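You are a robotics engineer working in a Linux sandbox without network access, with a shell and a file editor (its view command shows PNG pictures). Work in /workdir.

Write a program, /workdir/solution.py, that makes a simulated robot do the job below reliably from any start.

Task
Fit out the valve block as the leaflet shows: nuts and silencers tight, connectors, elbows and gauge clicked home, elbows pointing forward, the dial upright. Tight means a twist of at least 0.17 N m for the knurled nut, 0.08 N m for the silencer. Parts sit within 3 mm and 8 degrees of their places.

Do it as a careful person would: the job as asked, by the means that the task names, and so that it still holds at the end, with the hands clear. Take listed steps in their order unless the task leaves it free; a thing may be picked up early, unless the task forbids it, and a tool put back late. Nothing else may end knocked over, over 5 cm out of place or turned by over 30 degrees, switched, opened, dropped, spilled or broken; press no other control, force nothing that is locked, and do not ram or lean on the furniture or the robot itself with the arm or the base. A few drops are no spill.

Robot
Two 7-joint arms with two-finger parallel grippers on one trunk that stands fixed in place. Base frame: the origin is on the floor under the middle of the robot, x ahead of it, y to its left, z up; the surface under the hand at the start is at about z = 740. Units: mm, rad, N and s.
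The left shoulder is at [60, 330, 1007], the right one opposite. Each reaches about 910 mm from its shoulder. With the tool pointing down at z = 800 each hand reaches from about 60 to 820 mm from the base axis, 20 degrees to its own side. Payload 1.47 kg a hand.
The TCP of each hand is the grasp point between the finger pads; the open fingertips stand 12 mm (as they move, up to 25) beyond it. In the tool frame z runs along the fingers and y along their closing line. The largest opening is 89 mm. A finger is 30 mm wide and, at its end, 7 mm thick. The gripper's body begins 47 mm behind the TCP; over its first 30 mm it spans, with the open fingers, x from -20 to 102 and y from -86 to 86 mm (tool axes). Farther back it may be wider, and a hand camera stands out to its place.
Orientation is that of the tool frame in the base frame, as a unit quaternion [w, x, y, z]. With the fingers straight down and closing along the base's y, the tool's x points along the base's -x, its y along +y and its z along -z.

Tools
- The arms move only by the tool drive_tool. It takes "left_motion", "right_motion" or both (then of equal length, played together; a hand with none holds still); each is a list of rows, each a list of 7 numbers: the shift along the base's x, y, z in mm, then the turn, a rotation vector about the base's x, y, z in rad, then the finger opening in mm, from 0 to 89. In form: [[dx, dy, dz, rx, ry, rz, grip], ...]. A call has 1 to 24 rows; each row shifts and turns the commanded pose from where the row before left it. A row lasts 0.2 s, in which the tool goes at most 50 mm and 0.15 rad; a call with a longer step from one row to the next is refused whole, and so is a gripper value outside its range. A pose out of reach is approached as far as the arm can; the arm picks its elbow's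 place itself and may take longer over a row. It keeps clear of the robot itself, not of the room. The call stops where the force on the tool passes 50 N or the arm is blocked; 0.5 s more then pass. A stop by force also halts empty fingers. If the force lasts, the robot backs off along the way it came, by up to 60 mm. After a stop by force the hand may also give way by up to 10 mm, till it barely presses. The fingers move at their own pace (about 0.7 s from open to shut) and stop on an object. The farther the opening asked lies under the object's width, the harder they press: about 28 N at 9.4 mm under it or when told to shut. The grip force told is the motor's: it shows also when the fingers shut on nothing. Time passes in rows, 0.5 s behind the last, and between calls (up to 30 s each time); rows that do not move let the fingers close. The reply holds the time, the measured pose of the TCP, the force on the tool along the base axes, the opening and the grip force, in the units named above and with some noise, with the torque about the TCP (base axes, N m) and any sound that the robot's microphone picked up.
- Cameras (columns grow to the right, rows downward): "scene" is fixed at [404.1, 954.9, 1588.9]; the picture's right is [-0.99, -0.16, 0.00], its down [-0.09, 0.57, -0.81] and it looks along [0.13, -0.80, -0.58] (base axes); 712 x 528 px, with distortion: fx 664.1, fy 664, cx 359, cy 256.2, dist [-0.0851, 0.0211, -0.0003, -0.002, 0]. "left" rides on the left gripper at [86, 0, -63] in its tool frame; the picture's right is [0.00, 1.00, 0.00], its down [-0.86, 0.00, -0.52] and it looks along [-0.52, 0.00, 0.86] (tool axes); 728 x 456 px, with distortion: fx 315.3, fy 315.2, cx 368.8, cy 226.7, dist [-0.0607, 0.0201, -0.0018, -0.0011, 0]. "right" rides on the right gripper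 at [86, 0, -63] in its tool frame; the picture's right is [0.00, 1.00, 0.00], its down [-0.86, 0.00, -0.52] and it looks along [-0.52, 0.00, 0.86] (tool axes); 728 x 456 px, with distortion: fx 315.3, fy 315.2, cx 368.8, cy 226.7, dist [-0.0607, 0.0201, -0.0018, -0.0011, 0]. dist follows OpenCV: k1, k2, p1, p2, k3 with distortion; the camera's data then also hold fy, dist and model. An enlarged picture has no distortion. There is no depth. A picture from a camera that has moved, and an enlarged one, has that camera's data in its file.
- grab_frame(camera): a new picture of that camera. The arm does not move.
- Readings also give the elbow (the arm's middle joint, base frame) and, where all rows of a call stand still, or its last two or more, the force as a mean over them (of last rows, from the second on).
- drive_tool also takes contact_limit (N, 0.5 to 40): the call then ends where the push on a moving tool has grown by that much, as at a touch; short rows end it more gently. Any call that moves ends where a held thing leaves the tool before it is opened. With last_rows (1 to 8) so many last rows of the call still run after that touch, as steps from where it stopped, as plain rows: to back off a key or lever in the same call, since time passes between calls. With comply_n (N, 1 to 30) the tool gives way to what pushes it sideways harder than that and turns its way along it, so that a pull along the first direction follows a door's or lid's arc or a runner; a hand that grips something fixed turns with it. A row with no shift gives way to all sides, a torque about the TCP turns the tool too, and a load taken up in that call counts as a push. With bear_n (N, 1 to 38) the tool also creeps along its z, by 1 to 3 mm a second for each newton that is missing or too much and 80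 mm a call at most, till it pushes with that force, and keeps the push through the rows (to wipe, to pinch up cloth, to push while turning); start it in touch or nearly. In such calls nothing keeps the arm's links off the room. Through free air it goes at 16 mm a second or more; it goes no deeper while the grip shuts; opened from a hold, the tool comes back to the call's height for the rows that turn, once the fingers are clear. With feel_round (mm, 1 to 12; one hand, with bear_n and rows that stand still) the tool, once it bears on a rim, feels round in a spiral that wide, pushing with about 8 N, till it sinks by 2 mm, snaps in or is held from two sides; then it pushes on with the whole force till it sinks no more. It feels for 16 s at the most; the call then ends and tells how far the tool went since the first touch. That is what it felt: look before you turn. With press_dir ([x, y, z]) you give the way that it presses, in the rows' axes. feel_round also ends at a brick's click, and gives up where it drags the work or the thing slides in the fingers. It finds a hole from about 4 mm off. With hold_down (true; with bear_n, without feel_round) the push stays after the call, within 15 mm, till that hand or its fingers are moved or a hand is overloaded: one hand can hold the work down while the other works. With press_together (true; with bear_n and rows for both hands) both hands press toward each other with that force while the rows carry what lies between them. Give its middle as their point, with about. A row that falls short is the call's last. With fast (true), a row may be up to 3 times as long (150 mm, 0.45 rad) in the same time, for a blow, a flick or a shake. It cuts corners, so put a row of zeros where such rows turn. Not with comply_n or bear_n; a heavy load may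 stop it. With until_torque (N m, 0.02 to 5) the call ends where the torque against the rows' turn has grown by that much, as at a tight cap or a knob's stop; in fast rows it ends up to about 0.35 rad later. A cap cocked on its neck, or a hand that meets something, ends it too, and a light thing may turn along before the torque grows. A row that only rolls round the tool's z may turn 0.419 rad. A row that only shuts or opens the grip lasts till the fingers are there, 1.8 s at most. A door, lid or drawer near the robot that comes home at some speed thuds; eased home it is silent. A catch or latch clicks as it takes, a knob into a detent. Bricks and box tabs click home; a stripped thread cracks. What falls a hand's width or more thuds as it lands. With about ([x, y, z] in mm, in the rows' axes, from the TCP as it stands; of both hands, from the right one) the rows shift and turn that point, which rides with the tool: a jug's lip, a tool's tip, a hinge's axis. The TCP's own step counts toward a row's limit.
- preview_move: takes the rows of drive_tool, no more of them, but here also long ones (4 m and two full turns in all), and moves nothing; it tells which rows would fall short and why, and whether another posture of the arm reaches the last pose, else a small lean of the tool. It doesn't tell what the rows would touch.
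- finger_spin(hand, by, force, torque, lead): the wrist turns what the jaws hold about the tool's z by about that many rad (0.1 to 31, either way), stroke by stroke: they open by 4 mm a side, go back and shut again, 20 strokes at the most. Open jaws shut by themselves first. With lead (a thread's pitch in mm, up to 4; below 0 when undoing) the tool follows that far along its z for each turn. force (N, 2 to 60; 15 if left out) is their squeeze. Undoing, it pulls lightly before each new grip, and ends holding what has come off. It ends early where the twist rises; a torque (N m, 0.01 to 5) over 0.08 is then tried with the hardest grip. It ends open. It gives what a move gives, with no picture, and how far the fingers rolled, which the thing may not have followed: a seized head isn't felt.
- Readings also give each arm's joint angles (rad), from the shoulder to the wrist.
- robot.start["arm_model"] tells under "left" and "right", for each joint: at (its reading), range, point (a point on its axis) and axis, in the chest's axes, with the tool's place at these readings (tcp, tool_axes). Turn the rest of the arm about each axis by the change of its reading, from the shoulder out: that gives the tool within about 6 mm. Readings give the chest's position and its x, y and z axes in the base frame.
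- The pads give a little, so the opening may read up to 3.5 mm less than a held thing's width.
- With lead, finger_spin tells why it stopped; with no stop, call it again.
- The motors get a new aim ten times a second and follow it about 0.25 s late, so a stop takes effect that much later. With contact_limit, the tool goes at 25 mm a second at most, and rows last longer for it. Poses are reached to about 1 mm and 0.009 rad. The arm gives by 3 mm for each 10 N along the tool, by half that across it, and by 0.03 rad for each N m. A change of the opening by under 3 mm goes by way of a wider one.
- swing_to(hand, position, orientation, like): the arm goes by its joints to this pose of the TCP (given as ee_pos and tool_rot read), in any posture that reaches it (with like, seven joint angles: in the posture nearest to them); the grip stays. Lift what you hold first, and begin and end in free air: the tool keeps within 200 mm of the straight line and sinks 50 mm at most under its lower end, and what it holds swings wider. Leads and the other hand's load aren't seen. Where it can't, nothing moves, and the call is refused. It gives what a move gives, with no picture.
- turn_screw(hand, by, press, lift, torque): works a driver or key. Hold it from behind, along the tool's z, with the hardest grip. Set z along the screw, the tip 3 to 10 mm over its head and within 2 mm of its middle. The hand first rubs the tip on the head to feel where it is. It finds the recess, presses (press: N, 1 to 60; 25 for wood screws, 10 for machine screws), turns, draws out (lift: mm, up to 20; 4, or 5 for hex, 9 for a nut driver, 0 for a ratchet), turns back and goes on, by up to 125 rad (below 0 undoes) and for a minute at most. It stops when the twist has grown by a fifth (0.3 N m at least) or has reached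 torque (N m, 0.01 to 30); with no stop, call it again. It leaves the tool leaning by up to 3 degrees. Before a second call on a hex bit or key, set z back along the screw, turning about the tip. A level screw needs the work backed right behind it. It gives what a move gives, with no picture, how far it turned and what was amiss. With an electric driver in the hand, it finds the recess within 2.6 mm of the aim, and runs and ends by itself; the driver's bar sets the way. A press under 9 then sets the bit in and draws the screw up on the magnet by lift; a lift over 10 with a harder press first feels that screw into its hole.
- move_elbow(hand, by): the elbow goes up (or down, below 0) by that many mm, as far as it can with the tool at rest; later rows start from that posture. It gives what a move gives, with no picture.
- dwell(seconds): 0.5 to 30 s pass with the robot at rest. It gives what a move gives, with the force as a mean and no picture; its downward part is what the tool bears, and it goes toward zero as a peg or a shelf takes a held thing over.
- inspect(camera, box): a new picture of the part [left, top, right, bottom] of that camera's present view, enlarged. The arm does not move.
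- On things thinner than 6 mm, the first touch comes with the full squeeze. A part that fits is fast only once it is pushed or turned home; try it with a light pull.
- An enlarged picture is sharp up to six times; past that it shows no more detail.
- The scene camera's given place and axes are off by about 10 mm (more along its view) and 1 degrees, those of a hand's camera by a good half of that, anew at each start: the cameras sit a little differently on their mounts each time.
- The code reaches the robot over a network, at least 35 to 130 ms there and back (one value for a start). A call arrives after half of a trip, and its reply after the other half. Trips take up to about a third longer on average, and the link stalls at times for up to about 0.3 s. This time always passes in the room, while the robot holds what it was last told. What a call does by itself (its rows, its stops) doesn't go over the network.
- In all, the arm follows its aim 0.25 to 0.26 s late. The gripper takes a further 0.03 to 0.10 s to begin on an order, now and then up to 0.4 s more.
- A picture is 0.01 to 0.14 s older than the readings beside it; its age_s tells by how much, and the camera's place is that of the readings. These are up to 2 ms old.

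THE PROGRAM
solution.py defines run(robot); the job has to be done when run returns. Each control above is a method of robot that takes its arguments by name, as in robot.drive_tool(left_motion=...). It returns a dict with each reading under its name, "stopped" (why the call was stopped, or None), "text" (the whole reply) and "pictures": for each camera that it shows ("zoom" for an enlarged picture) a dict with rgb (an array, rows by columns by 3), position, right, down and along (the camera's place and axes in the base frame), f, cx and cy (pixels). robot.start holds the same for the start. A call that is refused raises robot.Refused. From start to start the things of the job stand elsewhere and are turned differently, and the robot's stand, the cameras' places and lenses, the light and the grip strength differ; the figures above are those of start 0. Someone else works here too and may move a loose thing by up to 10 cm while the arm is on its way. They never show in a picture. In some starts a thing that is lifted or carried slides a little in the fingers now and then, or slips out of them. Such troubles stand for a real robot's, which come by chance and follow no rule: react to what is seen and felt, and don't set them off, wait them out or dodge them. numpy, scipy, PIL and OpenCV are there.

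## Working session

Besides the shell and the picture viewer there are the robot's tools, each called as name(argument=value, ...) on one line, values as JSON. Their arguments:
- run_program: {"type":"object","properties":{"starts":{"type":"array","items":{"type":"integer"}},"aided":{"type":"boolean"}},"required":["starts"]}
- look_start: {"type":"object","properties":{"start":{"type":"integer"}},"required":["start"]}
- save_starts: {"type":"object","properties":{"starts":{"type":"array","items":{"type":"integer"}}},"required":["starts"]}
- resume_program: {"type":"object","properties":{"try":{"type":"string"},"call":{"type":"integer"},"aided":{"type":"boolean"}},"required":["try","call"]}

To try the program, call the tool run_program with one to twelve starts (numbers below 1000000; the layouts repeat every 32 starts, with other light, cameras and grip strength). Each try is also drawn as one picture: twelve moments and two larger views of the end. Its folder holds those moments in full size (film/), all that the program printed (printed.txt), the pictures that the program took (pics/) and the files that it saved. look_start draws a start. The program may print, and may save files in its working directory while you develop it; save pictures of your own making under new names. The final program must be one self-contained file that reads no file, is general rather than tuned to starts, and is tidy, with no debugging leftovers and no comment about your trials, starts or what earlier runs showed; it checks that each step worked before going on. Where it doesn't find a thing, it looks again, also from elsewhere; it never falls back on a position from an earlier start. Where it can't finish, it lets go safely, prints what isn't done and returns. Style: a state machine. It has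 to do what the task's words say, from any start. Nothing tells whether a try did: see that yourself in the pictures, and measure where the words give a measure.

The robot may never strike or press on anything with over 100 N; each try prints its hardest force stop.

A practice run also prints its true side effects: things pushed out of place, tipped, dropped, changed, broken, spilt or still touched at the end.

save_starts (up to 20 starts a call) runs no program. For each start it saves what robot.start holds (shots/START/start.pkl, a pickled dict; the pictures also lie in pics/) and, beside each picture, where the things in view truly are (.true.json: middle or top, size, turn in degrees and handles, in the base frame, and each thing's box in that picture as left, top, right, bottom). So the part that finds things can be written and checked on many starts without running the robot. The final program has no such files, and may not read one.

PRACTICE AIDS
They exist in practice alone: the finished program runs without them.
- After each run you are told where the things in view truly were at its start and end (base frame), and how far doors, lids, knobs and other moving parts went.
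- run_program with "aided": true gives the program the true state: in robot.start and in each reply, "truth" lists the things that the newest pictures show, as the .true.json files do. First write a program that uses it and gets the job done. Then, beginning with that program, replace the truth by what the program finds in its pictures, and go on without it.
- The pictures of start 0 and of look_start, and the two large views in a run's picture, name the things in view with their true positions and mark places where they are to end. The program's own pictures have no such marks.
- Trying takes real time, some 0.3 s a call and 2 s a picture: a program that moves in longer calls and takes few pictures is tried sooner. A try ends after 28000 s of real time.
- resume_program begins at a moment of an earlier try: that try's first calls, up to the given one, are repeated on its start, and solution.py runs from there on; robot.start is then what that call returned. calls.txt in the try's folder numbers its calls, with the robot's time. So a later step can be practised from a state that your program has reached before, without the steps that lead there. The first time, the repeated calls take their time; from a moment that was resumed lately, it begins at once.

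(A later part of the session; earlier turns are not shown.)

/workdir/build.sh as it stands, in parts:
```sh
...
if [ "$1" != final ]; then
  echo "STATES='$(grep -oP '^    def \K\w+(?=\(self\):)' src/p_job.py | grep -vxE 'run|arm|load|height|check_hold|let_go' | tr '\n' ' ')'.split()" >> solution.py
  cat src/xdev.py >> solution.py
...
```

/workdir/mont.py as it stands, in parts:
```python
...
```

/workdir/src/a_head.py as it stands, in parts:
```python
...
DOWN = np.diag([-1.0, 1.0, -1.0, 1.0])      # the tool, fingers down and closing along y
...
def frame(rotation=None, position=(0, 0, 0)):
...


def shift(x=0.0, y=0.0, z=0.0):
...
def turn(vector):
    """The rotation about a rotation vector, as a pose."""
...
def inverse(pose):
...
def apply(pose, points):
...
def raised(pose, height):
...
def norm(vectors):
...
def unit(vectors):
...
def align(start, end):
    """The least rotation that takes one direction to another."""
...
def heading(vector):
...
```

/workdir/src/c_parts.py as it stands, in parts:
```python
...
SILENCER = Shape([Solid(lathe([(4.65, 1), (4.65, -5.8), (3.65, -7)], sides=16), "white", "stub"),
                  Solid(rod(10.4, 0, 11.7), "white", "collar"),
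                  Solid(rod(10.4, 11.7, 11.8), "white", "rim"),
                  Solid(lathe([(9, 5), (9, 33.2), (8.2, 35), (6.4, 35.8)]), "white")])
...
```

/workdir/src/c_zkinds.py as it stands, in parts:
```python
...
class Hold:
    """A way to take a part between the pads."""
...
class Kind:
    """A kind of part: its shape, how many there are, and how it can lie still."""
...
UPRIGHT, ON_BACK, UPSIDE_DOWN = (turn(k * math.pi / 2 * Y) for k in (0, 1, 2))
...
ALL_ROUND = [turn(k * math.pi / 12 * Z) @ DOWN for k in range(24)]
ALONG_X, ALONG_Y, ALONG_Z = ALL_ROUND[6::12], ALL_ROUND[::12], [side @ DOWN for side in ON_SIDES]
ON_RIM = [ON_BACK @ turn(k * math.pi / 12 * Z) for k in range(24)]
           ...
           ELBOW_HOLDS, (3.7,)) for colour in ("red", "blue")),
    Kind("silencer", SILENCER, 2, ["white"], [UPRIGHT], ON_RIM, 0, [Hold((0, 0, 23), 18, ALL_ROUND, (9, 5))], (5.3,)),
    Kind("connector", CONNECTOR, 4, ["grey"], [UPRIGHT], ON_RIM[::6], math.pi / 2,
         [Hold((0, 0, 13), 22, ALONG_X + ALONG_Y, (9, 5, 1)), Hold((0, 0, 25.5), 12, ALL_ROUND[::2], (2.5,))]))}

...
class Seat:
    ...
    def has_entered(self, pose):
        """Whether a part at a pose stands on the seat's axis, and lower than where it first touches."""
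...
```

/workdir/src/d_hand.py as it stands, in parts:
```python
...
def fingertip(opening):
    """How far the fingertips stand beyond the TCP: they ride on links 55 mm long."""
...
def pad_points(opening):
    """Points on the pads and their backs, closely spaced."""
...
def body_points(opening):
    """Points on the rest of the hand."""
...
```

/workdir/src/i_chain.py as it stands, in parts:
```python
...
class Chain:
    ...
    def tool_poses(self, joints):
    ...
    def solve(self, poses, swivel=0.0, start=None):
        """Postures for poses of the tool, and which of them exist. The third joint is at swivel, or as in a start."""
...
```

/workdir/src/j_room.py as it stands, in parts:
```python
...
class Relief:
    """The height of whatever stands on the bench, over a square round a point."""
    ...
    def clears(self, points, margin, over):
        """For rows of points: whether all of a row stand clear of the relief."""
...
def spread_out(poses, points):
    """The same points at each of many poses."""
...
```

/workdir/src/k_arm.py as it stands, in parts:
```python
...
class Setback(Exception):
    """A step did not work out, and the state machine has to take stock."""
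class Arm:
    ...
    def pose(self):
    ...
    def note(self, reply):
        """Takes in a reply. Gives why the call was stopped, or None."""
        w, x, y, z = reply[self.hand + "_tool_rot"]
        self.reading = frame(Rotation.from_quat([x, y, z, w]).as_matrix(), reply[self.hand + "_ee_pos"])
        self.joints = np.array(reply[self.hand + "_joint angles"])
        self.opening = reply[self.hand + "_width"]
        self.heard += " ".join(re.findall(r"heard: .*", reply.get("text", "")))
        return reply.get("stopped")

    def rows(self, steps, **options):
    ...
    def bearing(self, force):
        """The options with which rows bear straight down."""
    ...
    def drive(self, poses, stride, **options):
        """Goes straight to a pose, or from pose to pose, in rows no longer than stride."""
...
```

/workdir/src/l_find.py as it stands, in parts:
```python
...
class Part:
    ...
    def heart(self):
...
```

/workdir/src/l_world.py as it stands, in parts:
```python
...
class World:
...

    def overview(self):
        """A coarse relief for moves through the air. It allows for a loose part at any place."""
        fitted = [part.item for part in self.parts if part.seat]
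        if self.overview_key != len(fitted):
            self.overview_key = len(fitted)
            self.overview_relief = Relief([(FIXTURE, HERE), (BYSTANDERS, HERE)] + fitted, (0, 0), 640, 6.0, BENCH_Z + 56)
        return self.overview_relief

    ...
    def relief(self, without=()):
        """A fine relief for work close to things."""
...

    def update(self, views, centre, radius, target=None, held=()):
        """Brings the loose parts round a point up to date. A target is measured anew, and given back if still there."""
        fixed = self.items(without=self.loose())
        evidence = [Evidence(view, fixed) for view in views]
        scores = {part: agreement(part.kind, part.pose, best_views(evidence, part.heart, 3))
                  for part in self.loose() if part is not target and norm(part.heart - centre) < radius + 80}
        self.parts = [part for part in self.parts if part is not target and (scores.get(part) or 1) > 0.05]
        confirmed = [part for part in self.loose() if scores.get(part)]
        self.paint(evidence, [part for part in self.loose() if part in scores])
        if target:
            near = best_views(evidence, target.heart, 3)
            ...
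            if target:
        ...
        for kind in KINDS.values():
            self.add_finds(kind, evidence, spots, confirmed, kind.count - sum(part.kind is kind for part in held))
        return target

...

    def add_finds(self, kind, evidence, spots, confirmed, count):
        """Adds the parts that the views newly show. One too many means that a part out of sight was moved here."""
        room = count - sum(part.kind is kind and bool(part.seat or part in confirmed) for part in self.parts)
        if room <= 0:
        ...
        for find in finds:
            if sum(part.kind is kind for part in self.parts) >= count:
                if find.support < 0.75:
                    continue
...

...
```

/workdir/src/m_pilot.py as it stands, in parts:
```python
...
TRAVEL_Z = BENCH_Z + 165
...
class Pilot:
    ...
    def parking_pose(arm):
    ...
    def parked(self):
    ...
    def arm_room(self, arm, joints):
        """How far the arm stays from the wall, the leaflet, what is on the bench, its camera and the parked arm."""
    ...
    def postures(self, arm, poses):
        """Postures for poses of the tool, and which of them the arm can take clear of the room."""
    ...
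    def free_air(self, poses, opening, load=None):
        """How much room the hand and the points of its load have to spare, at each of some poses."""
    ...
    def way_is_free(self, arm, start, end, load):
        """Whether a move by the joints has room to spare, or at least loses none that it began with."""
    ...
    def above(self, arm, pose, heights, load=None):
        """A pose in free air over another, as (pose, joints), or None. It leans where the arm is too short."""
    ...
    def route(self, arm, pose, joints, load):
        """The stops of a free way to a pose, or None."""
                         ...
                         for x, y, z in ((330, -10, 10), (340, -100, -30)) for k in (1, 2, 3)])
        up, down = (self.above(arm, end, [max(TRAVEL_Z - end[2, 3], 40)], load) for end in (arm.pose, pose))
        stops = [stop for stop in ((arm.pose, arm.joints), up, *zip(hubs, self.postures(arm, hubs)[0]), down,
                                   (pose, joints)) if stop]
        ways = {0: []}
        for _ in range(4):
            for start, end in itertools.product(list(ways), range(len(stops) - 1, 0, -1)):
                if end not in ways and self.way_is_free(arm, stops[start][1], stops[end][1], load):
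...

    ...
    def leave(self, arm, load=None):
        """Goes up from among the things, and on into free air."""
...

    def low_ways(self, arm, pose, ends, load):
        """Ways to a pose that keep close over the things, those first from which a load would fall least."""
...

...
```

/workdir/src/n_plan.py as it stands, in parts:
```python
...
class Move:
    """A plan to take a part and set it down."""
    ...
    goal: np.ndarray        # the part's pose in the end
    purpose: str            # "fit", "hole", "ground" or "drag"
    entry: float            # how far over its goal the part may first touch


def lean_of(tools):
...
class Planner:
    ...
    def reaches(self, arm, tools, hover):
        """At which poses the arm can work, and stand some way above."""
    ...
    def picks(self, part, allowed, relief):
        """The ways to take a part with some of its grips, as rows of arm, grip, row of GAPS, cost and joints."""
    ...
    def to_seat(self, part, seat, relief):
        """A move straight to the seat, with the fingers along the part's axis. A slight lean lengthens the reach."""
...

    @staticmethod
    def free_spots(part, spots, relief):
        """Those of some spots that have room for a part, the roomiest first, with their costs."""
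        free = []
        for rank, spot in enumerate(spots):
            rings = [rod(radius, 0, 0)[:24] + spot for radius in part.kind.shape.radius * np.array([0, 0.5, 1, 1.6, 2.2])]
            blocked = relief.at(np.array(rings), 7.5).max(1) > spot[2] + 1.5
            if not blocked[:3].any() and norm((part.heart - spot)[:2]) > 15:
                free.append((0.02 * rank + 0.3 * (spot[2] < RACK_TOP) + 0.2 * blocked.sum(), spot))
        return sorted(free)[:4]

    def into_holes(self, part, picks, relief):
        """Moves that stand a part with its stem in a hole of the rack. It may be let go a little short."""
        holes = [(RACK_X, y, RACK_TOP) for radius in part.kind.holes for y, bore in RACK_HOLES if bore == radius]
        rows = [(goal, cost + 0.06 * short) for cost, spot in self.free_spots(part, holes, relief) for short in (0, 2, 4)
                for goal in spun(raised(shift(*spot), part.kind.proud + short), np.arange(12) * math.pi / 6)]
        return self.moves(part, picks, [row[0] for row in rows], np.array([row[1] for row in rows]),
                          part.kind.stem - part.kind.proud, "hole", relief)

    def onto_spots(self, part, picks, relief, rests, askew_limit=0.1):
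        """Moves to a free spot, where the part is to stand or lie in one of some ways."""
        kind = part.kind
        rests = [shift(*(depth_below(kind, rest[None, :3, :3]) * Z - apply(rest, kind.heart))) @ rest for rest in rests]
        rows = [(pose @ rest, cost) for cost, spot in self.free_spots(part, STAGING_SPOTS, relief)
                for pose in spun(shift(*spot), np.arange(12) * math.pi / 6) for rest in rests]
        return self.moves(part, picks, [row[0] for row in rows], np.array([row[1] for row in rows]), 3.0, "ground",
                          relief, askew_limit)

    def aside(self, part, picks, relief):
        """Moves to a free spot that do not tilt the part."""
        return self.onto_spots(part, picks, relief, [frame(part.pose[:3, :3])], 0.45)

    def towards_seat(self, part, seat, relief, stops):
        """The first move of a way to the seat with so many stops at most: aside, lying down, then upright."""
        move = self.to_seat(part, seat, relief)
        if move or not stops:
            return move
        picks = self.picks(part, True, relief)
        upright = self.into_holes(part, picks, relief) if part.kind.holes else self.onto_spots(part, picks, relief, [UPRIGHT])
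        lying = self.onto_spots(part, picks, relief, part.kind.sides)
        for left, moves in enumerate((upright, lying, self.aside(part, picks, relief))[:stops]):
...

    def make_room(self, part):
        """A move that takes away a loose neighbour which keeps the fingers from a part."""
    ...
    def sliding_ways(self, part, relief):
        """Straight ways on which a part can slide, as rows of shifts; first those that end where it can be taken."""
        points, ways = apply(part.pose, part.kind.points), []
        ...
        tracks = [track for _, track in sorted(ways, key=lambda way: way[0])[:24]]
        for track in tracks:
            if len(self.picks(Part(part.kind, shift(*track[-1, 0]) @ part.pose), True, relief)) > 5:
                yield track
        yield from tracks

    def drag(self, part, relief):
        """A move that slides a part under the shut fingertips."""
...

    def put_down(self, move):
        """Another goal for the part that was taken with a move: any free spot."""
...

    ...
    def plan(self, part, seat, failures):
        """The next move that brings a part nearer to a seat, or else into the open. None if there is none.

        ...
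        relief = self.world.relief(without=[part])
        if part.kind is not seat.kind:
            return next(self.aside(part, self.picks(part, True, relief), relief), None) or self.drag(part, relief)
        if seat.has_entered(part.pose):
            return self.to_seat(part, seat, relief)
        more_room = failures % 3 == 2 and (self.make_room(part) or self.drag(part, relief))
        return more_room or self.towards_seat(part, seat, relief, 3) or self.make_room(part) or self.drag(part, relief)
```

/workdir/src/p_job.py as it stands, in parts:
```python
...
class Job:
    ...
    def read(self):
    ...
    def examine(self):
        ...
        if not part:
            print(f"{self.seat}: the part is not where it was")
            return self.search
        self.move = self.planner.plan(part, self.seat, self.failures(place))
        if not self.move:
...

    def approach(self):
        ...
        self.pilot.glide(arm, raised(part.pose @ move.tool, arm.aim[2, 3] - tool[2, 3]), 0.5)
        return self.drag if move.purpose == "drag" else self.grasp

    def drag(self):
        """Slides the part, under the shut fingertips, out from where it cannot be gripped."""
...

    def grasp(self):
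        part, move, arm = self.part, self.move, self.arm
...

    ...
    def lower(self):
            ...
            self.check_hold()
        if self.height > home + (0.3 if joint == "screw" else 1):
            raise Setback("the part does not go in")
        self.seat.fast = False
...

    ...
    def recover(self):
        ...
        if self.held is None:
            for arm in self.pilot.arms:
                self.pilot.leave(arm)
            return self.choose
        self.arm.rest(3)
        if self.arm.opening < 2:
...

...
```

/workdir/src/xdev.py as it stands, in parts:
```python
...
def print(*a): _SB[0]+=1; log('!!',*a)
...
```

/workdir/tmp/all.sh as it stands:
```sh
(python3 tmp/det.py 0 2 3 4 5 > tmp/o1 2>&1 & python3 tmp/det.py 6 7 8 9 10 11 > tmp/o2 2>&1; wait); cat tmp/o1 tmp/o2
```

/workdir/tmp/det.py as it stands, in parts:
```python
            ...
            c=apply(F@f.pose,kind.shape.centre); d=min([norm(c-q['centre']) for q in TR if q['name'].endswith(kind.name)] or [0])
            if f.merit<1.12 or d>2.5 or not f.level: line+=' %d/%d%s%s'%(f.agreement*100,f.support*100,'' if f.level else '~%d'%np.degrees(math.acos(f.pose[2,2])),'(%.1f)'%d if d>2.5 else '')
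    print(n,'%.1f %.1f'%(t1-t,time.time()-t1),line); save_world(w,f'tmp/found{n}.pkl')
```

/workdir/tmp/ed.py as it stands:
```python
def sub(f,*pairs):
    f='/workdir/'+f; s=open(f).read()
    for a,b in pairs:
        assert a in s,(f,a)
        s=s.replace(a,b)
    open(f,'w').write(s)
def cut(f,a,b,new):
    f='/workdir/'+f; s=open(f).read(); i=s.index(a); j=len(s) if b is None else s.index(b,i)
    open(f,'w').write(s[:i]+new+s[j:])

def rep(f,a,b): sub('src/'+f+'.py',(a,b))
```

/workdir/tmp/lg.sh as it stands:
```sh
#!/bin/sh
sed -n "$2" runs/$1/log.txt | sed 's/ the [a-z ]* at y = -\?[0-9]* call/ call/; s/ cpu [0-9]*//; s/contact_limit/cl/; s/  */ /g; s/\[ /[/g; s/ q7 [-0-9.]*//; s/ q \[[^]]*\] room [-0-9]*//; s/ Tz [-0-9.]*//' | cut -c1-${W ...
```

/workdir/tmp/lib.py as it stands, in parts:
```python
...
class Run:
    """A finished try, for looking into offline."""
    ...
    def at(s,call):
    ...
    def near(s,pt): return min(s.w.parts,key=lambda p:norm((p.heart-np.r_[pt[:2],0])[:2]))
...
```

```bash
cd /workdir && cat > tmp/d2.py <<'E'
exec(open('/workdir/tmp/lib.py').read())
for d in ('024_start21','024_start20','024_start19','024_start18','024_start17','024_start16','024_start13','024_start1','023_start14','023_start15','023_start3','023_start12','021_start8','021_start9','021_start11'):
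    r=Run(d); a=r.p.arms[0]; P=(shift(28,-130,42)@DOWN)[None]
    print(d,a.chain.shoulder.round(),a.chain.solve(P,0)[0][0])
r=Run('024_start21'); a=r.p.arms[0]
for sw in (0,.35,-.35,.7,-.7,1,-1,-1.4):
    j,ok=a.chain.solve(P,sw); print(sw,j[0],ok,r.p.arm_room(a,j))
print(a.chain.range.T)
r.at(93)
a.joints=np.array([1.6,0.6,-1.4,2.2,0.8,1.,-1.1]); T=a.chain.tool_poses(a.joints[None])[0]; print(T)
T=frame(align(T[:3,2],-Z)[:3,:3]@T[:3,:3],(27.6,-128.4,76.4)); a.joints=a.chain.solve(T[None],start=a.joints)[0][0]; a.reading=inverse(a.origin)@T; a.aim=T; a.opening=89
for h in (60,120,200):
  up=r.p.above(a,T,[h]); J=np.linspace(a.joints,up[1],8); print(h,up[1],r.p.arm_room(a,J),r.p.free_air(a.chain.tool_poses(J),89))
  j2=a.chain.solve(raised(T,h)[None],start=a.joints)[0][0]; J=np.linspace(j2,up[1],8); print('  ',r.p.way_is_free(a,a.joints,j2,None),r.p.free_air(a.chain.tool_poses(J),89))
E
python3 tmp/d2.py; grep -n "at its end" runs/02*/log.txt | cut -c1-260
```

```text
024_start21 [-408. -241.  238.] [ 0.25  0.19  0.    2.31 -0.    0.64 -2.89]
024_start20 [-461. -189.  238.] [ 0.12  0.3   0.    2.14 -0.    0.7  -3.02]
024_start19 [-409. -140.  238.] [ 0.02  0.15  0.    2.36 -0.    0.63 -3.12]
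024_start18 [-560.  -89.  238.] [-0.07  0.58  0.    1.71 -0.    0.86  3.07]
024_start17 [-459.  -91.  237.] [-0.08  0.29  0.    2.16  0.    0.69  3.06]
024_start16 [-410. -240.  238.] [ 0.25  0.19  0.    2.3   0.    0.65 -2.9 ]
024_start13 [-559. -191.  238.] [ 0.1   0.58  0.    1.7  -0.    0.86 -3.04]
024_start1 [-459. -190.  238.] [ 0.12  0.3   0.    2.15  0.    0.69 -3.02]
023_start14 [-509. -192.  238.] [ 0.11  0.43  0.    1.94  0.    0.77 -3.03]
023_start15 [-511. -239.  238.] [ 0.2   0.46  0.    1.9   0.    0.78 -2.94]
023_start3 [-610. -239.  238.] [ 0.17  0.77  0.    1.37 -0.    0.99 -2.97]
023_start12 [-610. -189.  239.] [ 0.09  0.75  0.    1.42 -0.    0.97 -3.05]
021_start8 [-560. -140.  238.] [ 0.02  0.57  0.    1.72  0.    0.85 -3.13]
021_start9 [-510. -190.  238.] [ 0.11  0.43  0.    1.94 -0.    0.77 -3.03]
021_start11 [-510. -240.  237.] [ 0.2   0.46  0.    1.9  -0.    0.78 -2.94]
0 [ 0.25  0.19  0.    2.31 -0.    0.64 -2.89] [ True] [74.22]
0.35 [-0.1   0.2   0.35  2.31 -0.11  0.65 -2.81] [ True] [55.13]
-0.35 [ 0.6   0.2  -0.35  2.31  0.11  0.65 -2.97] [False] [93.65]
0.7 [-0.45  0.25  0.7   2.3  -0.26  0.66 -2.7 ] [ True] [30.81]
-0.7 [ 0.95  0.25 -0.7   2.3   0.26  0.66 -3.08] [False] [107.99]
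1 [-0.75  0.35  1.    2.29 -0.46  0.71 -2.56] [ True] [-3.39]
-1 [ 1.24  0.35 -1.    2.29  0.46  0.71  3.06] [False] [103.19]
-1.4 [ 1.55  0.83 -1.4   2.23  1.01  1.03  2.69] [ True] [93.21]
[[-3.05 -2.02 -3.05  0.45 -3.05 -1.66 -3.05]
 [ 3.05  2.06  3.05  3.16  3.05  3.11  3.05]]
[[  0.67   0.74  -0.02  26.1 ]
 [  0.74  -0.67   0.06 -95.89]
 [  0.03  -0.05  -1.    80.09]
 [  0.     0.     0.     1.  ]]
60 [ 0.25  0.01  0.    2.22 -0.    0.92 -0.58] [ 91.07 107.13 122.62 137.01 111.87  88.71  71.58  61.87] [ 26.39  -7.39 -24.26 -25.44 -12.66  11.91  45.84  86.39]
   True [86.39 82.53 80.1  79.11 79.46 80.96 83.38 86.39]
120 [ 0.25 -0.06  0.    2.11 -0.    1.09 -0.58] [ 91.07 107.13 122.63 132.08 103.53  80.23  64.12  56.7 ] [ 26.39  -3.15 -13.28  -5.74  16.96  51.93  96.1  146.39]
   False [145.07 177.45 197.63 204.94 202.4  189.52 169.75 146.39]
200 [ 0.25 -0.1   0.    1.93 -0.    1.32 -0.58] [ 91.07 107.13 122.63 127.99  98.79  75.41  59.87  53.76] [ 26.39   3.9    3.35  22.48  58.01 106.24 163.53 212.2 ]
   False [178.99 196.3  196.36 198.24 201.39 205.12 208.87 212.2 ]
runs/021_start1/log.txt:158:    109 drive r {'bear_n': 5} t176 [ 27.1 129.8  43.4] rel [0.03 0.89 3.89] F [-2.9 -1.2  0.9] Tz -0.03 w 18.00 q [ 1.5  1.3 -1.5  1.6  1.3  1.5  3.1] room 104  | right hand out of reach, approached as far as the arm can: row 18 (ro
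runs/021_start11/log.txt:132:    97 drive r {'bear_n': 5} t243 [  27.5 -129.4   43.3] rel [-0.52  0.5   4.18] F [-0.5 -0.3  0. ] Tz -0.03 w 17.70 q [ 1.3  1.3 -1.5  1.8  1.4  1.5  3.1] room 104  | right hand out of reach, approached as far as the arm can: row 
runs/021_start11/log.txt:442:    286 drive r {'bear_n': 5} t786 [27.1 27.7 69.3] rel [-0.94  0.61  7.14] F [-4.  -0.7  0.1] Tz -0.04 w 24.90 q [ 1.4  1.4 -1.6  1.5  1.4  1.6  3.1] room 104  | right hand out of reach, approached as far as the arm can: row 18 (r
runs/021_start11/log.txt:662:    404 drive r {'bear_n': 5} t1052 [ 27.5 -26.5  69.3] rel [ 0.06 -0.02  6.86] F [-1.3 -0.1  0.3] Tz 0.01 w 23.60 q [ 1.3  1.3 -1.6  1.7  1.3  1.5  3.1] room 104  | right hand out of reach, approached as far as the arm can: row 10
runs/021_start3/log.txt:814:    518 drive r {'bear_n': 5} t1118 [ 28.2 -27.   67.7] rel [-0.32  0.97  5.42] F [-0.8  1.3  2.1] Tz -0.01 w 24.00 q [ 0.9  1.3 -1.4  1.1  1.2  1.5  3.1] room 104  | right hand out of reach, approached as far as the arm can: row 16
```

```bash
cd /workdir && cat > tmp/e1.py <<'E'
exec(open('/workdir/tmp/ed.py').read())
rep('c_zkinds','''    Kind("silencer", SILENCER, 2, ["white"], [UPRIGHT], ON_RIM, 0, [Hold((0, 0, 23), 18, ALL_ROUND, (9, 5))], (5.3,)),
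''','''    Kind("silencer", SILENCER, 2, ["white"], [UPRIGHT], ON_RIM, 0,
         [Hold((0, 0, 23), 18, ALL_ROUND, (9, 5)), Hold((0, 0, 14.4), 42.8, ALONG_Z, (7, 4))], (5.3,)),
''')
cut('src/n_plan.py','    def drag(self, part, relief):','    def put_down','''    @staticmethod
    def behind(part, way):
        """Poses of the tool with the shut fingertips low behind a part that is to go some way."""
        own, foot = Relief([part.item], part.heart, 90, 1.0, -999), apply(part.pose, part.kind.tips)[:, 2].min() + 2.5
        tools = np.array([shift(*part.heart) @ turn(heading(way) * Z) @ spin @ turn(lean * Y) @ shift(z=-fingertip(0))
                          for lean in (0, 0.25, -0.25, 0.5, -0.5) for spin in ALL_ROUND[::6]])
        tools[:, 2, 3] -= spread_out(tools, pad_points(0))[..., 2].min(1)
        tools = np.vstack([raised(tools, height) for height in np.linspace(foot, min(part.heart[2], foot + 9), 3)])
        for _ in range(60):
            tools[~own.clears(spread_out(tools, pad_points(0)), 3.0, 0), :3, 3] -= unit(way)
        return tools

    @staticmethod
    def on_top(part, _):
        """Poses of the tool with the shut fingertips on a part."""
        points = apply(part.pose, part.kind.points)
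        top = points[(points[:, 2] - 0.5 * norm((points - part.heart)[:, :2])).argmax(), 2]
        stances = [(0, 0), (0, 10), (0, -10)] + [(lean, 12 * np.sign(lean)) for lean in (0.12, -0.12, 0.25, -0.25, 0.5, -0.5)]
        tools = np.array([shift(*part.heart) @ spin @ turn(lean * Y) @ shift(ahead, side, -fingertip(0))
                          for lean, ahead in stances for side in (0, 4, -4) for spin in ALL_ROUND])
        tools[:, 2, 3] += top - spread_out(tools, pad_points(0))[..., 2].min(1)
        return tools

    def slides(self, part, relief):
        """Moves that push a part with the shut fingertips, or drag it under them."""
        for tracks in self.sliding_ways(part, relief):
            for (purpose, stances), track in itertools.product((("push", self.behind), ("drag", self.on_top)), tracks):
                tools = stances(part, track[-1, 0])
                for step in track:
                    tools = tools[relief.clears(spread_out(tools, pad_points(0)) + step, 3.0, 1.5)
                                  & relief.clears(spread_out(tools, body_points(0)) + step, 7.5, 8)]
                for arm in self.pilot.arms if len(tools) else ():
                    (starts, fine), (ends, also) = (self.reaches(arm, shift(*step[0]) @ tools, 42) for step in track[[0, -1]])
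                    fine &= also & (np.abs(ends - starts).max(1) < 0.6)
                    if fine.any():
                        yield Move(part, arm, 0, inverse(part.pose) @ tools[fine][0], 0, (0, 0),
                                   shift(*track[-1, 0]) @ part.pose, purpose, 0)
                        break

    def slide(self, part, relief, failures):
        """The best move that slides a part, and after each failure another."""
        moves = list(itertools.islice(self.slides(part, relief), 2 * failures + 1))
        return moves[2 * failures % len(moves)] if moves else None

''')
rep('n_plan','''        """Straight ways on which a part can slide, as rows of shifts; first those that end where it can be taken."""''',
'''        """Straight ways on which a part can slide, as rows of shifts: those that end where it can be taken, and others."""''')
rep('n_plan','''        for track in tracks:
            if len(self.picks(Part(part.kind, shift(*track[-1, 0]) @ part.pose), True, relief)) > 5:
                yield track
        yield from tracks
''','''        freed = [len(self.picks(Part(part.kind, shift(*track[-1, 0]) @ part.pose), True, relief)) > 5 for track in tracks]
        return [[track for track, free in zip(tracks, freed) if free == wanted] for wanted in (True, False)]
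''')
cut('src/n_plan.py','        if part.kind is not seat.kind:',None,'''        if part.kind is not seat.kind:
            return next(self.aside(part, self.picks(part, True, relief), relief), None) or self.slide(part, relief, failures)
        if seat.has_entered(part.pose):
            return self.to_seat(part, seat, relief)
        move = None if failures % 3 == 2 else self.towards_seat(part, seat, relief, 3)
        return move or self.make_room(part) or self.slide(part, relief, failures)
''')
rep('n_plan','"fit", "hole", "ground" or "drag"','"fit", "hole", "ground", "push" or "drag"')
cut('src/p_job.py','        return self.drag if move.purpose','    def grasp','''        return self.slide if move.purpose in ("push", "drag") else self.grasp

    def slide(self):
        """Slides the part out from where it cannot be gripped, before the shut fingertips or under them."""
        part, move, arm = self.part, self.move, self.arm
        tool, way = part.pose @ move.tool, (move.goal - part.pose)[:3, 3] * (1, 1, 0)
        self.trouble.append(part.heart)
        if move.purpose == "drag":
            arm.drive(raised(tool, -5), 2, contact_limit=2)
            arm.drive(shift(*way) @ arm.aim, 3, **arm.bearing(4))
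        elif arm.drive(tool, 5, contact_limit=5):
            raise Setback("a finger met something on the way down")
        else:
            arm.drive(shift(*way) @ tool, 4, contact_limit=8)
        part.pose = shift(*(arm.pose - tool)[:2, 3]) @ part.pose
        arm.drive(shift(*-2 * unit(way)) @ arm.aim, 4)
        self.trail.insert(0, part.heart)
        self.pilot.leave(arm)
        return self.choose

''')
rep('p_job','''            print(f"{self.seat}: the part is not where it was")
            return self.search
''','''            print(f"{self.seat}: the part is not where it was")
            return self.search if self.world.lacks(self.seat.kind) else self.choose
''')
rep('l_world','''    def overview(self):''','''    def lacks(self, kind):
        return sum(part.kind is kind for part in self.parts) < kind.count

    def overview(self):''')
rep('l_world','''            if sum(part.kind is kind for part in self.parts) >= count:
''','''            if not self.lacks(kind):
''')
rep('l_world','''self.add_finds(kind, evidence, spots, confirmed, kind.count - sum(part.kind is kind for part in held))''','''self.add_finds(kind, evidence, spots, confirmed)''')
rep('l_world',', target=None, held=()):',', target=None):')
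rep('l_world','def add_finds(self, kind, evidence, spots, confirmed, count):','def add_finds(self, kind, evidence, spots, confirmed):')
rep('l_world','room = count - sum','room = kind.count - sum')
rep('p_job','''        if self.height > home + (0.3 if joint == "screw" else 1):
''','''        astray = norm((arm.pose @ self.held - self.goal)[:2, 3]) > 4.5
        if astray or self.height > home + (0.3 if joint == "screw" else 1):
''')
rep('k_arm','''        self.heard += " ".join(re.findall(r"heard: .*", reply.get("text", "")))
        return reply.get("stopped")
''','''        text = reply.get("text", "")
        self.heard += " ".join(re.findall(r"heard: .*", text))
        return reply.get("stopped") or ("held short of its aim" if "out of reach" in text else None)
''')
rep('m_pilot','''        up, down = (self.above(arm, end, [max(TRAVEL_Z - end[2, 3], 40)], load) for end in (arm.pose, pose))
        stops = [stop for stop in ((arm.pose, arm.joints), up, *zip(hubs, self.postures(arm, hubs)[0]), down,
                                   (pose, joints)) if stop]
''','''        up, down = (self.above(arm, end, [max(TRAVEL_Z - end[2, 3], 40)], load) for end in (arm.pose, pose))
        higher = raised(arm.pose, 60)
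        (same_posture,), (reached,) = arm.chain.solve(higher[None], start=arm.joints)
        stops = [stop for stop in ((arm.pose, arm.joints), reached and (higher, same_posture), up,
                                   *zip(hubs, self.postures(arm, hubs)[0]), down, (pose, joints)) if stop]
''')
rep('m_pilot','''    def low_ways(self''','''    def get_free(self, arm):
        """Leaves the things, and feels its way on, up and toward the block, while no free way is known."""
        self.leave(arm)
        for _ in range(3):
            if not self.route(arm, self.parking_pose(arm), self.parked[arm][0], None):
                arm.drive(shift(*(40 * Z - 20 * unit(arm.pose[:3, 3] * (1, 1, 0)))) @ arm.pose, 5, contact_limit=8)

    def low_ways(self''')
rep('p_job','''            for arm in self.pilot.arms:
                self.pilot.leave(arm)
            return self.choose
''','''            for arm in self.pilot.arms:
                self.pilot.get_free(arm)
            return self.choose
''')
E
python3 tmp/e1.py; cat build.sh; grep -h "the . tool went\|tool went since" runs/02[134]*/log.txt | grep -o "rel \[[^]]*\]" | tr -d '[]' | awk '{d=sqrt($2*$2+$3*$3); printf "%.1f/%.1f ", d,$4} END{print ""}'
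```

```text
#!/bin/sh
cd /workdir
cat src/[a-w]_*.py > solution.py
if [ "$1" != final ]; then
  echo "STATES='$(grep -oP '^    def \K\w+(?=\(self\):)' src/p_job.py | grep -vxE 'run|arm|load|height|check_hold|let_go' | tr '\n' ' ')'.split()" >> solution.py
  cat src/xdev.py >> solution.py
  [ -n "$1" ] && echo "$1" >> solution.py
fi
python -c "import solution" && wc -l solution.py
1.0/-0.8 1.6/-1.0 1.2/-0.9 1.6/8.6 1.0/-1.9 0.5/-1.2 0.7/-0.3 1.1/-0.8 1.1/-0.8 1.8/-1.1 1.0/-1.4 0.8/-1.9 0.1/-0.4 1.1/-1.0 1.0/-0.0 1.0/-0.7 2.5/2.1 0.3/-1.3 0.5/-1.2 0.6/-1.2 0.0/-0.8 0.6/-0.7 1.4/-1.1 1.0/-1.1 1.5/-1.1 1.3/-1.5 0.2/6.8 1.7/-1.2 2.7/8.1 3.8/-2.7 1.1/1.9 0.9/-0.9 1.1/6.2 1.3/-0.2 2.4/-2.0 0.7/-1.3 1.5/-1.9 0.9/-1.7 1.6/5.0 0.5/-0.7 2.0/-1.3 2.1/-1.5 1.1/-1.4 0.4/-1.4 2.4/-2.1 1.2/1.6 2.8/-3.2 1.0/-1.2 1.1/5.9 1.6/-2.4 1.3/-0.9 6.1/9.6 5.8/9.3 2.0/0.3 0.8/-1.6 0.7/6.0 1.2/-0.6 0.4/-1.8 0.6/-1.3 0.8/-1.2 1.1/0.3 0.1/-0.2 2.6/1.9 0.7/-1.2 0.8/-0.9 1.7/-1.2 0.9/-1.5 1.1/-1.3 1.2/-1.7 0.1/0.6 1.6/2.3 1.6/6.6 1.4/-1.5 0.9/0.2 1.1/-0.8 1.1/-1.5 0.9/-0.8 1.5/1.9 1.4/-1.5 0.7/0.9 0.9/1.8 1.6/0.9 0.5/6.7 0.6/-0.6 10.5/6.1 
```

```bash
cd /workdir && cat > tmp/d3.py <<'E'
exec(open('/workdir/tmp/lib.py').read())
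for d,c,pt in (('024_start1',156,(50,181)),('024_start17',70,(38,167))):
    r=Run(d); s=r.at(c); p=r.near(pt); print(d,p.kind.name,p.heart)
    for a in r.p.arms: a.joints=r.p.parked[a][0]
    t=time.time()
    for f in (0,1,2,3):
        m=r.pl.plan(p,s,f); T=p.pose@m.tool
        print(f,m.purpose,m.arm.hand,m.width,m.gaps,T[:3,3],np.degrees(lean_of(T)),(m.goal-p.pose)[:3,3],'%.1f'%(time.time()-t))
    for m in itertools.islice(r.pl.slides(p,r.w.relief(without=[p])),5):
        T=p.pose@m.tool; print('   ',m.purpose,m.arm.hand,T[:3,3],T[:3,1],np.degrees(lean_of(T)),(m.goal-p.pose)[:3,3],'%.1f'%(time.time()-t))
E
python3 tmp/d3.py; sed -i "s/if f.merit<1.12 or d>2.5 or not f.level:/if f.merit<1.12 or d>2.5 or not f.level or (not kind.holes and f.pose[2,2]<0.98):/; s/'' if f.level else '~%d'%np.degrees(math.acos(f.pose\[2,2\]))/('=' if f.level else '~')+'%d'%np.degrees(math.acos(np.clip(f.pose[2,2],-1,1)))/" tmp/det.py; sh tmp/all.sh
```

```text
024_start1 silencer [ 49.94 180.93 -19.8 ]
0 ground left 42.8 (6.0, 6.0) [ 47.92 171.09  -0.22] 0.028532658797883453 [-197.97 -152.93   20.2 ] 1.4
1 ground left 42.8 (6.0, 6.0) [ 47.92 171.09  -0.22] 0.028532658797883453 [-197.97 -152.93   20.2 ] 2.5
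2 push right 0 (0, 0) [ 19.22 191.74   7.41] 14.323944878270567 [ 17.32 -10.     0.  ] 6.3
3 ground left 42.8 (6.0, 6.0) [ 47.92 171.09  -0.22] 0.028532658797883453 [-197.97 -152.93   20.2 ] 7.2
    push right [ 19.22 191.74   7.41] [ 0.87 -0.5  -0.  ] 14.323944878270567 [ 30.31 -17.5    0.  ] 10.1
    push right [ 19.22 191.74   7.41] [ 0.87 -0.5  -0.  ] 14.323944878270567 [ 47.63 -27.5    0.  ] 10.3
    push right [ 16.51 183.68   7.41] [ 0.97 -0.26  0.  ] 14.323944878270567 [ 53.13 -14.24   0.  ] 10.4
    push right [ 16.51 183.68   7.41] [ 0.97 -0.26  0.  ] 14.323944878270567 [33.81 -9.06  0.  ] 10.5
    push right [ 19.22 191.74   7.41] [ 0.87 -0.5  -0.  ] 14.323944878270567 [ 17.32 -10.     0.  ] 10.6
024_start17 silencer [ 58.02 172.45 -19.67]
0 ground left 42.8 (2.5, 6.0) [ 57.09 172.59  -3.09] 0.026368659737929293 [-206.12 -145.02   20.07] 1.3
1 ground left 42.8 (2.5, 6.0) [ 57.09 172.59  -3.09] 0.026368659737929293 [-206.12 -145.02   20.07] 2.9
2 ground right 30 (6.0, 6.0) [ 79.42 171.43 -21.81] 90.02634827642056 [-186.51 -156.04    9.67] 4.9
3 ground left 42.8 (2.5, 6.0) [ 57.09 172.59  -3.09] 0.026368659737929293 [-206.12 -145.02   20.07] 6.2
    push right [ 25.65 172.45   0.91] [0. 1. 0.] 28.647889756541144 [20.  0.  0.] 9.3
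    push right [ 26.75 180.83   0.91] [0.26 0.97 0.  ] 28.647889756541144 [19.32 -5.18  0.  ] 9.4
    push right [ 25.65 172.45   0.91] [0. 1. 0.] 28.647889756541144 [35.  0.  0.] 9.8
    push right [ 98.02 172.45  -3.31] [0. 1. 0.] 0.0 [-20.   0.   0.] 10.1
    push right [ 94.83 174.62   4.86] [-0.97  0.26 -0.  ] 28.64788975654113 [-19.32   5.18   0.  ] 10.3
0 2.0 12.5  |coi |gau |nut |red |blu 43/73~99 |sil |con
2 1.7 9.3  |coi |gau |nut |red 49/95~101 |blu |sil |con
3 1.7 11.6  |coi |gau |nut |red 57/84~2 |blu 64/90~78 |sil |con
4 2.0 9.5  |coi |gau |nut |red |blu |sil |con
5 2.0 10.6  |coi |gau |nut |red 23/75=89 |blu |sil |con
6 2.0 12.2  |coi |gau 83/93~51 |nut |red |blu |sil |con
7 1.7 8.4  |coi |gau |nut |red 67/86~103 |blu |sil |con
8 1.6 8.7  |coi |gau |nut |red |blu |sil |con
9 2.0 10.2  |coi |gau 77/81~1 |nut |red |blu 53/82~94 |sil |con
10 1.7 9.2  |coi |gau |nut |red |blu 66/79~79 |sil 86/70~50 |con
11 1.8 9.3  |coi |gau |nut |red |blu |sil |con
```

```bash
cd /workdir && sed -i 's/,70,(38,167)/,62,(38,167)/; s/(.024_start1.,156,(50,181)),//; s/for d,c,pt in (\(.*\)):$/for d,c,pt in (\1,):/' tmp/d3.py && sed -n 50,58p runs/024_start17/log.txt | cut -c1-120; python3 tmp/d3.py; W=150 tmp/lg.sh 024_start20 '1262,1345p' | grep -v "swing\|^ fit [cnsgb]"
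```

```text
# choose None call 45 cpu 20
# examine the silencer at y = 130 call 45 cpu 21
    46 swing r  t85 [ 33.8 162.3  71.9]  F [-0.5  0.9  0.3] Tz -0.01 w 88.80 q [ 0.5  0.4  0.   1.9 -0.   0.9  2.7] room
    pic 47 r eye [-18. 103. 121.] at [ 39. 168. -20.]
    48 swing r  t87 [ 44.2 163.3  71.4]  F [1.3 0.4 0.5] Tz 0.01 w 88.80 q [ 0.4  0.5  0.   1.8 -0.   0.9  1.2] room 124
    pic 49 r eye [104. 112. 121.] at [ 39. 168. -20.]
    fit silencer 2 0.94 0.61 [-0.18 -0.32  0.27] [ 0.    0.02 -0.55]
  part [ 38.47 167.33 -19.35] tilt 90 True 0.89 0.94 move right drag 0 (0, 0) lean [0. 0.] tool [30.02 17.33 15.33] goal
# approach the silencer at y = 130 call 49 cpu 24
024_start17 silencer [ 57.83 172.76 -19.31]
0 ground left 42.8 (2.5, 6.0) [ 56.9  172.89  -2.73] 0.037813214353343574 [-205.94 -145.35   19.71] 1.4
1 ground left 42.8 (2.5, 6.0) [ 56.9  172.89  -2.73] 0.037813214353343574 [-205.94 -145.35   19.71] 2.5
2 ground right 30 (6.0, 6.0) [ 78.69 168.12 -21.93] 90.03781183789367 [-186.32 -156.36    9.31] 3.6
3 ground left 42.8 (2.5, 6.0) [ 56.9  172.89  -2.73] 0.037813214353343574 [-205.94 -145.35   19.71] 4.6
    push right [ 25.46 172.76   1.27] [-0.  1. -0.] 28.64788975654117 [20.  0.  0.] 7.0
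    push right [ 26.56 181.14   1.27] [ 0.26  0.97 -0.  ] 28.64788975654117 [19.32 -5.18  0.  ] 7.1
    push right [ 25.46 172.76   1.27] [-0.  1. -0.] 28.64788975654117 [35.  0.  0.] 7.4
    push right [ 97.83 172.76  -2.95] [ 0.  1. -0.] 8.537736462515939e-07 [-20.   0.   0.] 7.7
    push right [ 94.64 174.94   5.22] [-0.97  0.26 -0.  ] 28.64788975654118 [-19.32   5.18   0.  ] 7.9
# choose call 801
# review None call 801
 pic 804 r eye [-143. 93. 252.] at [0. 70. 15.]
 pic 806 r eye [-144. -46. 252.] at [0. -70. 15.]
 fit red elbow 2 0.94 0.50 [0.88 -0.29 -0.04] [0. 0.03 0.1 ]
 fit red elbow 2 0.40 0.37 [0.43 -0.16 0.16] [-0. 0.01 -3.47]
 pic 808 r eye [-131. -65. 166.] at [-38. -81. 15.]
 pic 810 r eye [-23. 11. 167.] at [-38. -81. 15.]
 fit red elbow 2 0.37 0.49 [0.04 -0.1 -0.39] [-0.02 -0.01 -5.25]
 pic 812 r eye [-23. 11. 167.] at [-38. -81. 15.]
 pic 814 r eye [55. -97. 167.] at [-38. -81. 15.]
 fit red elbow 2 0.45 0.51 [0.93 0.52 0.07] [-0.01 0.01 1.93]
!! the red elbow at y = -81: the part no longer sits as it should
# choose None call 814
# examine call 814
 pic 816 r eye [55. -97. 167.] at [-38. -81. 15.]
 pic 818 r eye [-54. -173. 168.] at [-38. -81. 15.]
 fit red elbow 2 0.80 0.53 [1.23 -0.76 0.62] [-3.71 -1.83 -1.7 ]
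!! the red elbow at y = -81: the part is not where it was
# search call 818
 pic 820 r eye [-36. -83. 268.] at [-38. -81. -30.]
 pic 822 r eye [-187. -60. 268.] at [-190. -58. -30.]
 pic 824 r eye [-47. -65. 308.] at [-49. -63. -30.]
 pic 826 r eye [97. -70. 310.] at [95. -69. -30.]
 pic 828 r eye [69. -274. 310.] at [67. -271. -30.]
 pic 830 r eye [-68. -329. 308.] at [-71. -328. -30.]
 pic 832 r eye [-139. -324. 269.] at [-141. -323. -30.]
 pic 835 l eye [-178. 134. 274.] at [-178. 140. -30.]
 pic 837 l eye [-1. 125. 273.] at [-4. 131. -30.]
 pic 839 l eye [113. 92. 314.] at [112. 83. -30.]
 pic 841 l eye [103. 280. 313.] at [100. 274. -30.]
 pic 843 l eye [3. 338. 313.] at [2. 331. -30.]
 pic 845 l eye [-125. 330. 273.] at [-127. 323. -30.]
# choose call 845
# examine call 845
 pic 848 r eye [-103. -19. 175.] at [-31. -79. 23.]
 pic 850 r eye [28. -6. 175.] at [-31. -79. 23.]
 fit red elbow 2 0.77 0.54 [0.46 -0.75 -0.22] [-3.87 -2.46 -1.76]
 fit red elbow 2 0.92 0.52 [0.57 -1.67 -0.25] [-7.73 -2.82 2.31]
 fit red elbow 2 0.83 0.52 [0.19 0.44 -0.74] [0.62 -1.84 -3.18]
```

```bash
cd /workdir && sed -i 's/,62,(38,167)/,47,(38,167)/' tmp/d3.py;  python3 tmp/d3.py; W=150 tmp/lg.sh 024_start20 '1345,1420p' | grep -v "swing\|^ fit"; n=$(grep -n "# aim the red elbow at y = -81" runs/024_start20/log.txt | sed -n 2p | cut -d: -f1); grep -n "# aim the red elbow at y = -81" runs/024_start20/log.txt; W=150 tmp/lg.sh 024_start20 "$n,$((n+24))p"; python3 tmp/v.py 024_start20:806,808,816,848
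```

```text
024_start17 silencer [ 38.65 167.66 -19.62]
0 push right 0 (0, 0) [  1.65 179.29   0.96] 28.647889756541193 [35.  0.  0.] 2.8
1 push right 0 (0, 0) [ -0.95 178.27   4.64] 1.4787793334710982e-06 [19.32 -5.18  0.  ] 5.3
2 push right 0 (0, 0) [  1.65 179.29   0.96] 28.647889756541193 [80.  0.  0.] 8.6
3 drag right 0 (0, 0) [ 38.65 167.66  15.04] 1.4787793334710982e-06 [35.  0.  0.] 12.7
    push right [  1.65 179.29   0.96] [-1.  0. -0.] 28.647889756541193 [35.  0.  0.] 14.6
    push right [  1.65 179.29   0.96] [-1.  0. -0.] 28.647889756541193 [20.  0.  0.] 14.7
    push right [ -0.95 178.27   4.64] [ 0.26  0.97 -0.  ] 1.4787793334710982e-06 [19.32 -5.18  0.  ] 15.0
    push right [  1.65 179.29   0.96] [-1.  0. -0.] 28.647889756541193 [55.  0.  0.] 15.3
    push right [  1.65 179.29   0.96] [-1.  0. -0.] 28.647889756541193 [80.  0.  0.] 15.5
 part [-30.92 -80.42 22.97] tilt 22 False 0.74 0.92 move right fit 14.00 (6.0, 6.0) lean [22. 0.] tool [-12. 0. 29.46] goal [-36. -81. 3.]
# approach call 850
 851 drive r t1873 [-26.7 -73.3 113.9] F [-0.6 -0.1 0.6] w 25.60 
 pic 854 r eye [68. -59. 93.] at [-31. -80. 23.]
# grasp call 855
 856 drive r {'cl': 5} t1878 [-34.4 -80.7 42.1] F [-0.6 0.7 -0.7] w 25.60 
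 857 drive r t1879 [-34.3 -80.6 42.2] F [-0.2 0.5 0. ] w 14.20 
# carry call 857
 858 drive r {'cl': 15} t1881 [-33.9 -80.6 63.1] rel [2.83 0.28 28.72] F [-0.4 0.5 0.3] w 14.20 
 859 drive r t1883 [-48.7 -80.8 59.8] rel [-0.29 0.17 27.88] F [0.5 0.3 0.3] w 14.20 
# aim call 860
 pic 861 r eye [38. -82. 121.] at [-39. -81. 19.]
# lower call 861
 863 drive r {'cl': 4} t1886 [-48. -81.4 42.7] rel [-0.4 -0.24 10.37] F [-1.5 -0.2 -0.1] w 14.20 STOP row 5: 
 864 drive r {'feel_round': 4, 'bear_n': 20} t1889 [-48.2 -81.2 31.7] rel [-0.56 -0.15 -0.61] F [-0.8 0.9 0. ] w 14.20 STOP row 2: it sank and bears a
# click call 864
# release call 864
 865 drive r t1890 [-48.2 -81.1 31.7] F [0.1 0.1 0.4] w 25.90 
# check call 865
 866 drive r {'cl': 15} t1892 [-48.4 -81.2 56.9] F [-0.3 0.1 -0.5] w 25.90 
 868 drive r t1894 [-48.3 -81.3 73.9] F [-0.1 -0.2 0.6] w 88.70 
 pic 869 r eye [39. -82. 134.] at [-39. -81. 15.]
# choose call 869
# review None call 869
 pic 871 r eye [-144. 94. 253.] at [0. 70. 15.]
 pic 873 r eye [-123. -48. 218.] at [0. -70. 15.]
# finish None call 873
1165:# aim the red elbow at y = -81 call 744 cpu 67
1202:# aim the red elbow at y = -81 call 767 cpu 68
1361:# aim the red elbow at y = -81 call 860 cpu 77
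# aim call 767
 pic 768 r eye [47. -82. 121.] at [-39. -81. 19.]
 fit red elbow hand 1.00 0.24 [-0.07 -0.03 0.25] [0.01 0.56 -0.1 ]
 fit red elbow hand 1.00 0.25 [-0.99 -0.06 0.97] [0. 2.96 -0.05]
 fit fixture 1 1.00 0.25 [-0.2 -0.19 -0.05] [0.04 0.02 0.02]
# lower call 768
 769 swing r t1760 [-38. -81.4 47.8] rel [0.73 -0.22 15.74] F [0.3 -0.9 -0.2] w 14.20 
 770 swing r t1761 [-38.3 -81.3 47.9] rel [0.43 -0.22 15.84] F [-0.1 0.1 0.4] w 14.20 
 771 drive r {'cl': 4} t1764 [-39.1 -81.1 32.1] rel [-0.23 0.05 0.06] F [0.2 -0.3 0.3] w 14.20 STOP row 9: | heard: snap
# click call 771
# release call 771
 772 drive r t1764 [-38.1 -80.6 32. ] F [-0.2 0.4 -0.5] w 26.00 
# check call 772
 773 drive r {'cl': 15} t1766 [-38.8 -81.2 57.6] F [-0.4 -0.2 -0.3] w 26.00 
 774 swing r t1767 [-39. -81.2 74.3] F [-0.2 -0.5 0.5] w 26.00 
 775 drive r t1768 [-38.5 -81. 74.6] F [-0.2 0.2 0.3] w 88.80 
 pic 776 r eye [49. -82. 135.] at [-38. -81. 15.]
 fit red elbow 1 0.95 0.43 [-0.3 0.04 -0.61] [-0.01 -0. 0.15]
# choose call 776
# examine call 776
 777 swing r t1770 [-64.6 -88.5 89.8] F [0.4 -0.1 0.6] w 88.80 
 pic 778 r eye [20. -103. 151.] at [-72. -87. -2.]
 779 swing r t1772 [-70.6 -79.6 88.4] F [0.8 0.4 0.6] w 88.80 
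 pic 780 r eye [-56. 6. 150.] at [-72. -87. -2.]
 fit gauge 2 0.98 0.68 [-0.32 -0.05 0.53] [0.01 -0.01 -3.26]
```

View /workdir/tmp/m.png

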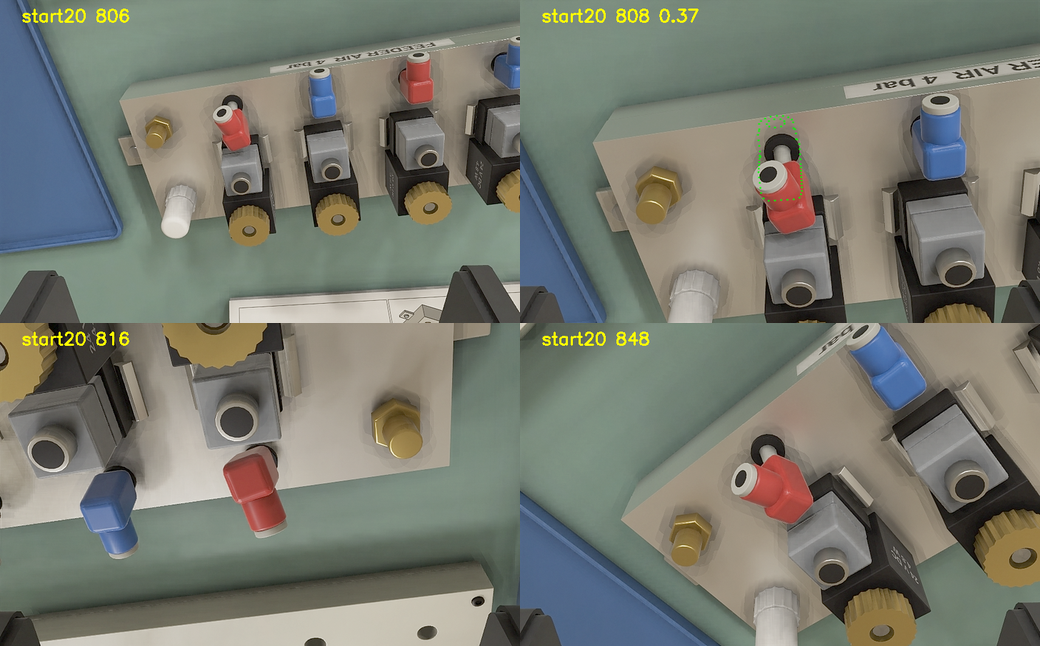

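```bash
cd /workdir && W=170 tmp/lg.sh 024_start20 '1226,1246p' | grep -v "^ fit"; python3 tmp/v.py 024_start20:778,780
```

```text
 part [-72.01 -87.09 -1.79] tilt 0 True 0.86 0.98 move left fit 40 (6.0, 6.0) lean [0. 0.] tool [3.54 3.54 25.89] goal [-28. 130. 10.]
# approach call 780
 781 drive l t1774 [-247.9 541.3 313.1] F [0.7 -0.2 0.2] w 51.40 
 782 swing r t1776 [-251.4 -218.8 312.7] F [-0.3 0.2 -0.8] w 88.80 
 783 swing l t1781 [-77.4 -86.5 72.3] F [-0.7 -0.2 -0.7] w 51.40 
 784 swing l t1782 [-77.2 -86.5 35.3] F [0.4 -0.1 0.1] w 51.50 
 pic 785 l eye [10. -91. 101.] at [-72. -87. -2.]
 786 swing l t1783 [-77.1 -86.6 35.7] F [0. -0.6 -0.7] w 51.60 
# grasp call 786
 787 drive l {'cl': 5} t1784 [-77.6 -87.7 16.1] F [-0.3 -0.9 0.3] w 51.60 
 788 drive l t1786 [-77.8 -87.2 15.7] F [0.2 0.5 -1.2] w 39.60 
# carry call 788
 789 drive l {'cl': 15} t1788 [-77.2 -86.9 56.9] rel [-43.89 -217.32 21.23] F [-0.4 0.1 0. ] w 39.60 | heard: pop
 790 drive l t1793 [-70. 74.6 76.8] rel [-40.73 -60.54 41.21] F [-0.8 -0.7 -0.4] w 39.20 
 791 drive l t1796 [-23.6 134.1 62.9] rel [0.72 0.29 27.25] F [-1. 0.3 -0.3] w 39.20 
 792 swing l t1797 [-24.7 133.7 62.7] rel [-0.45 -0.1 27.07] F [0.5 0. -0.2] w 39.20 
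# aim call 792
 pic 793 l eye [-81. 67. 129.] at [-28. 130. 23.]
```

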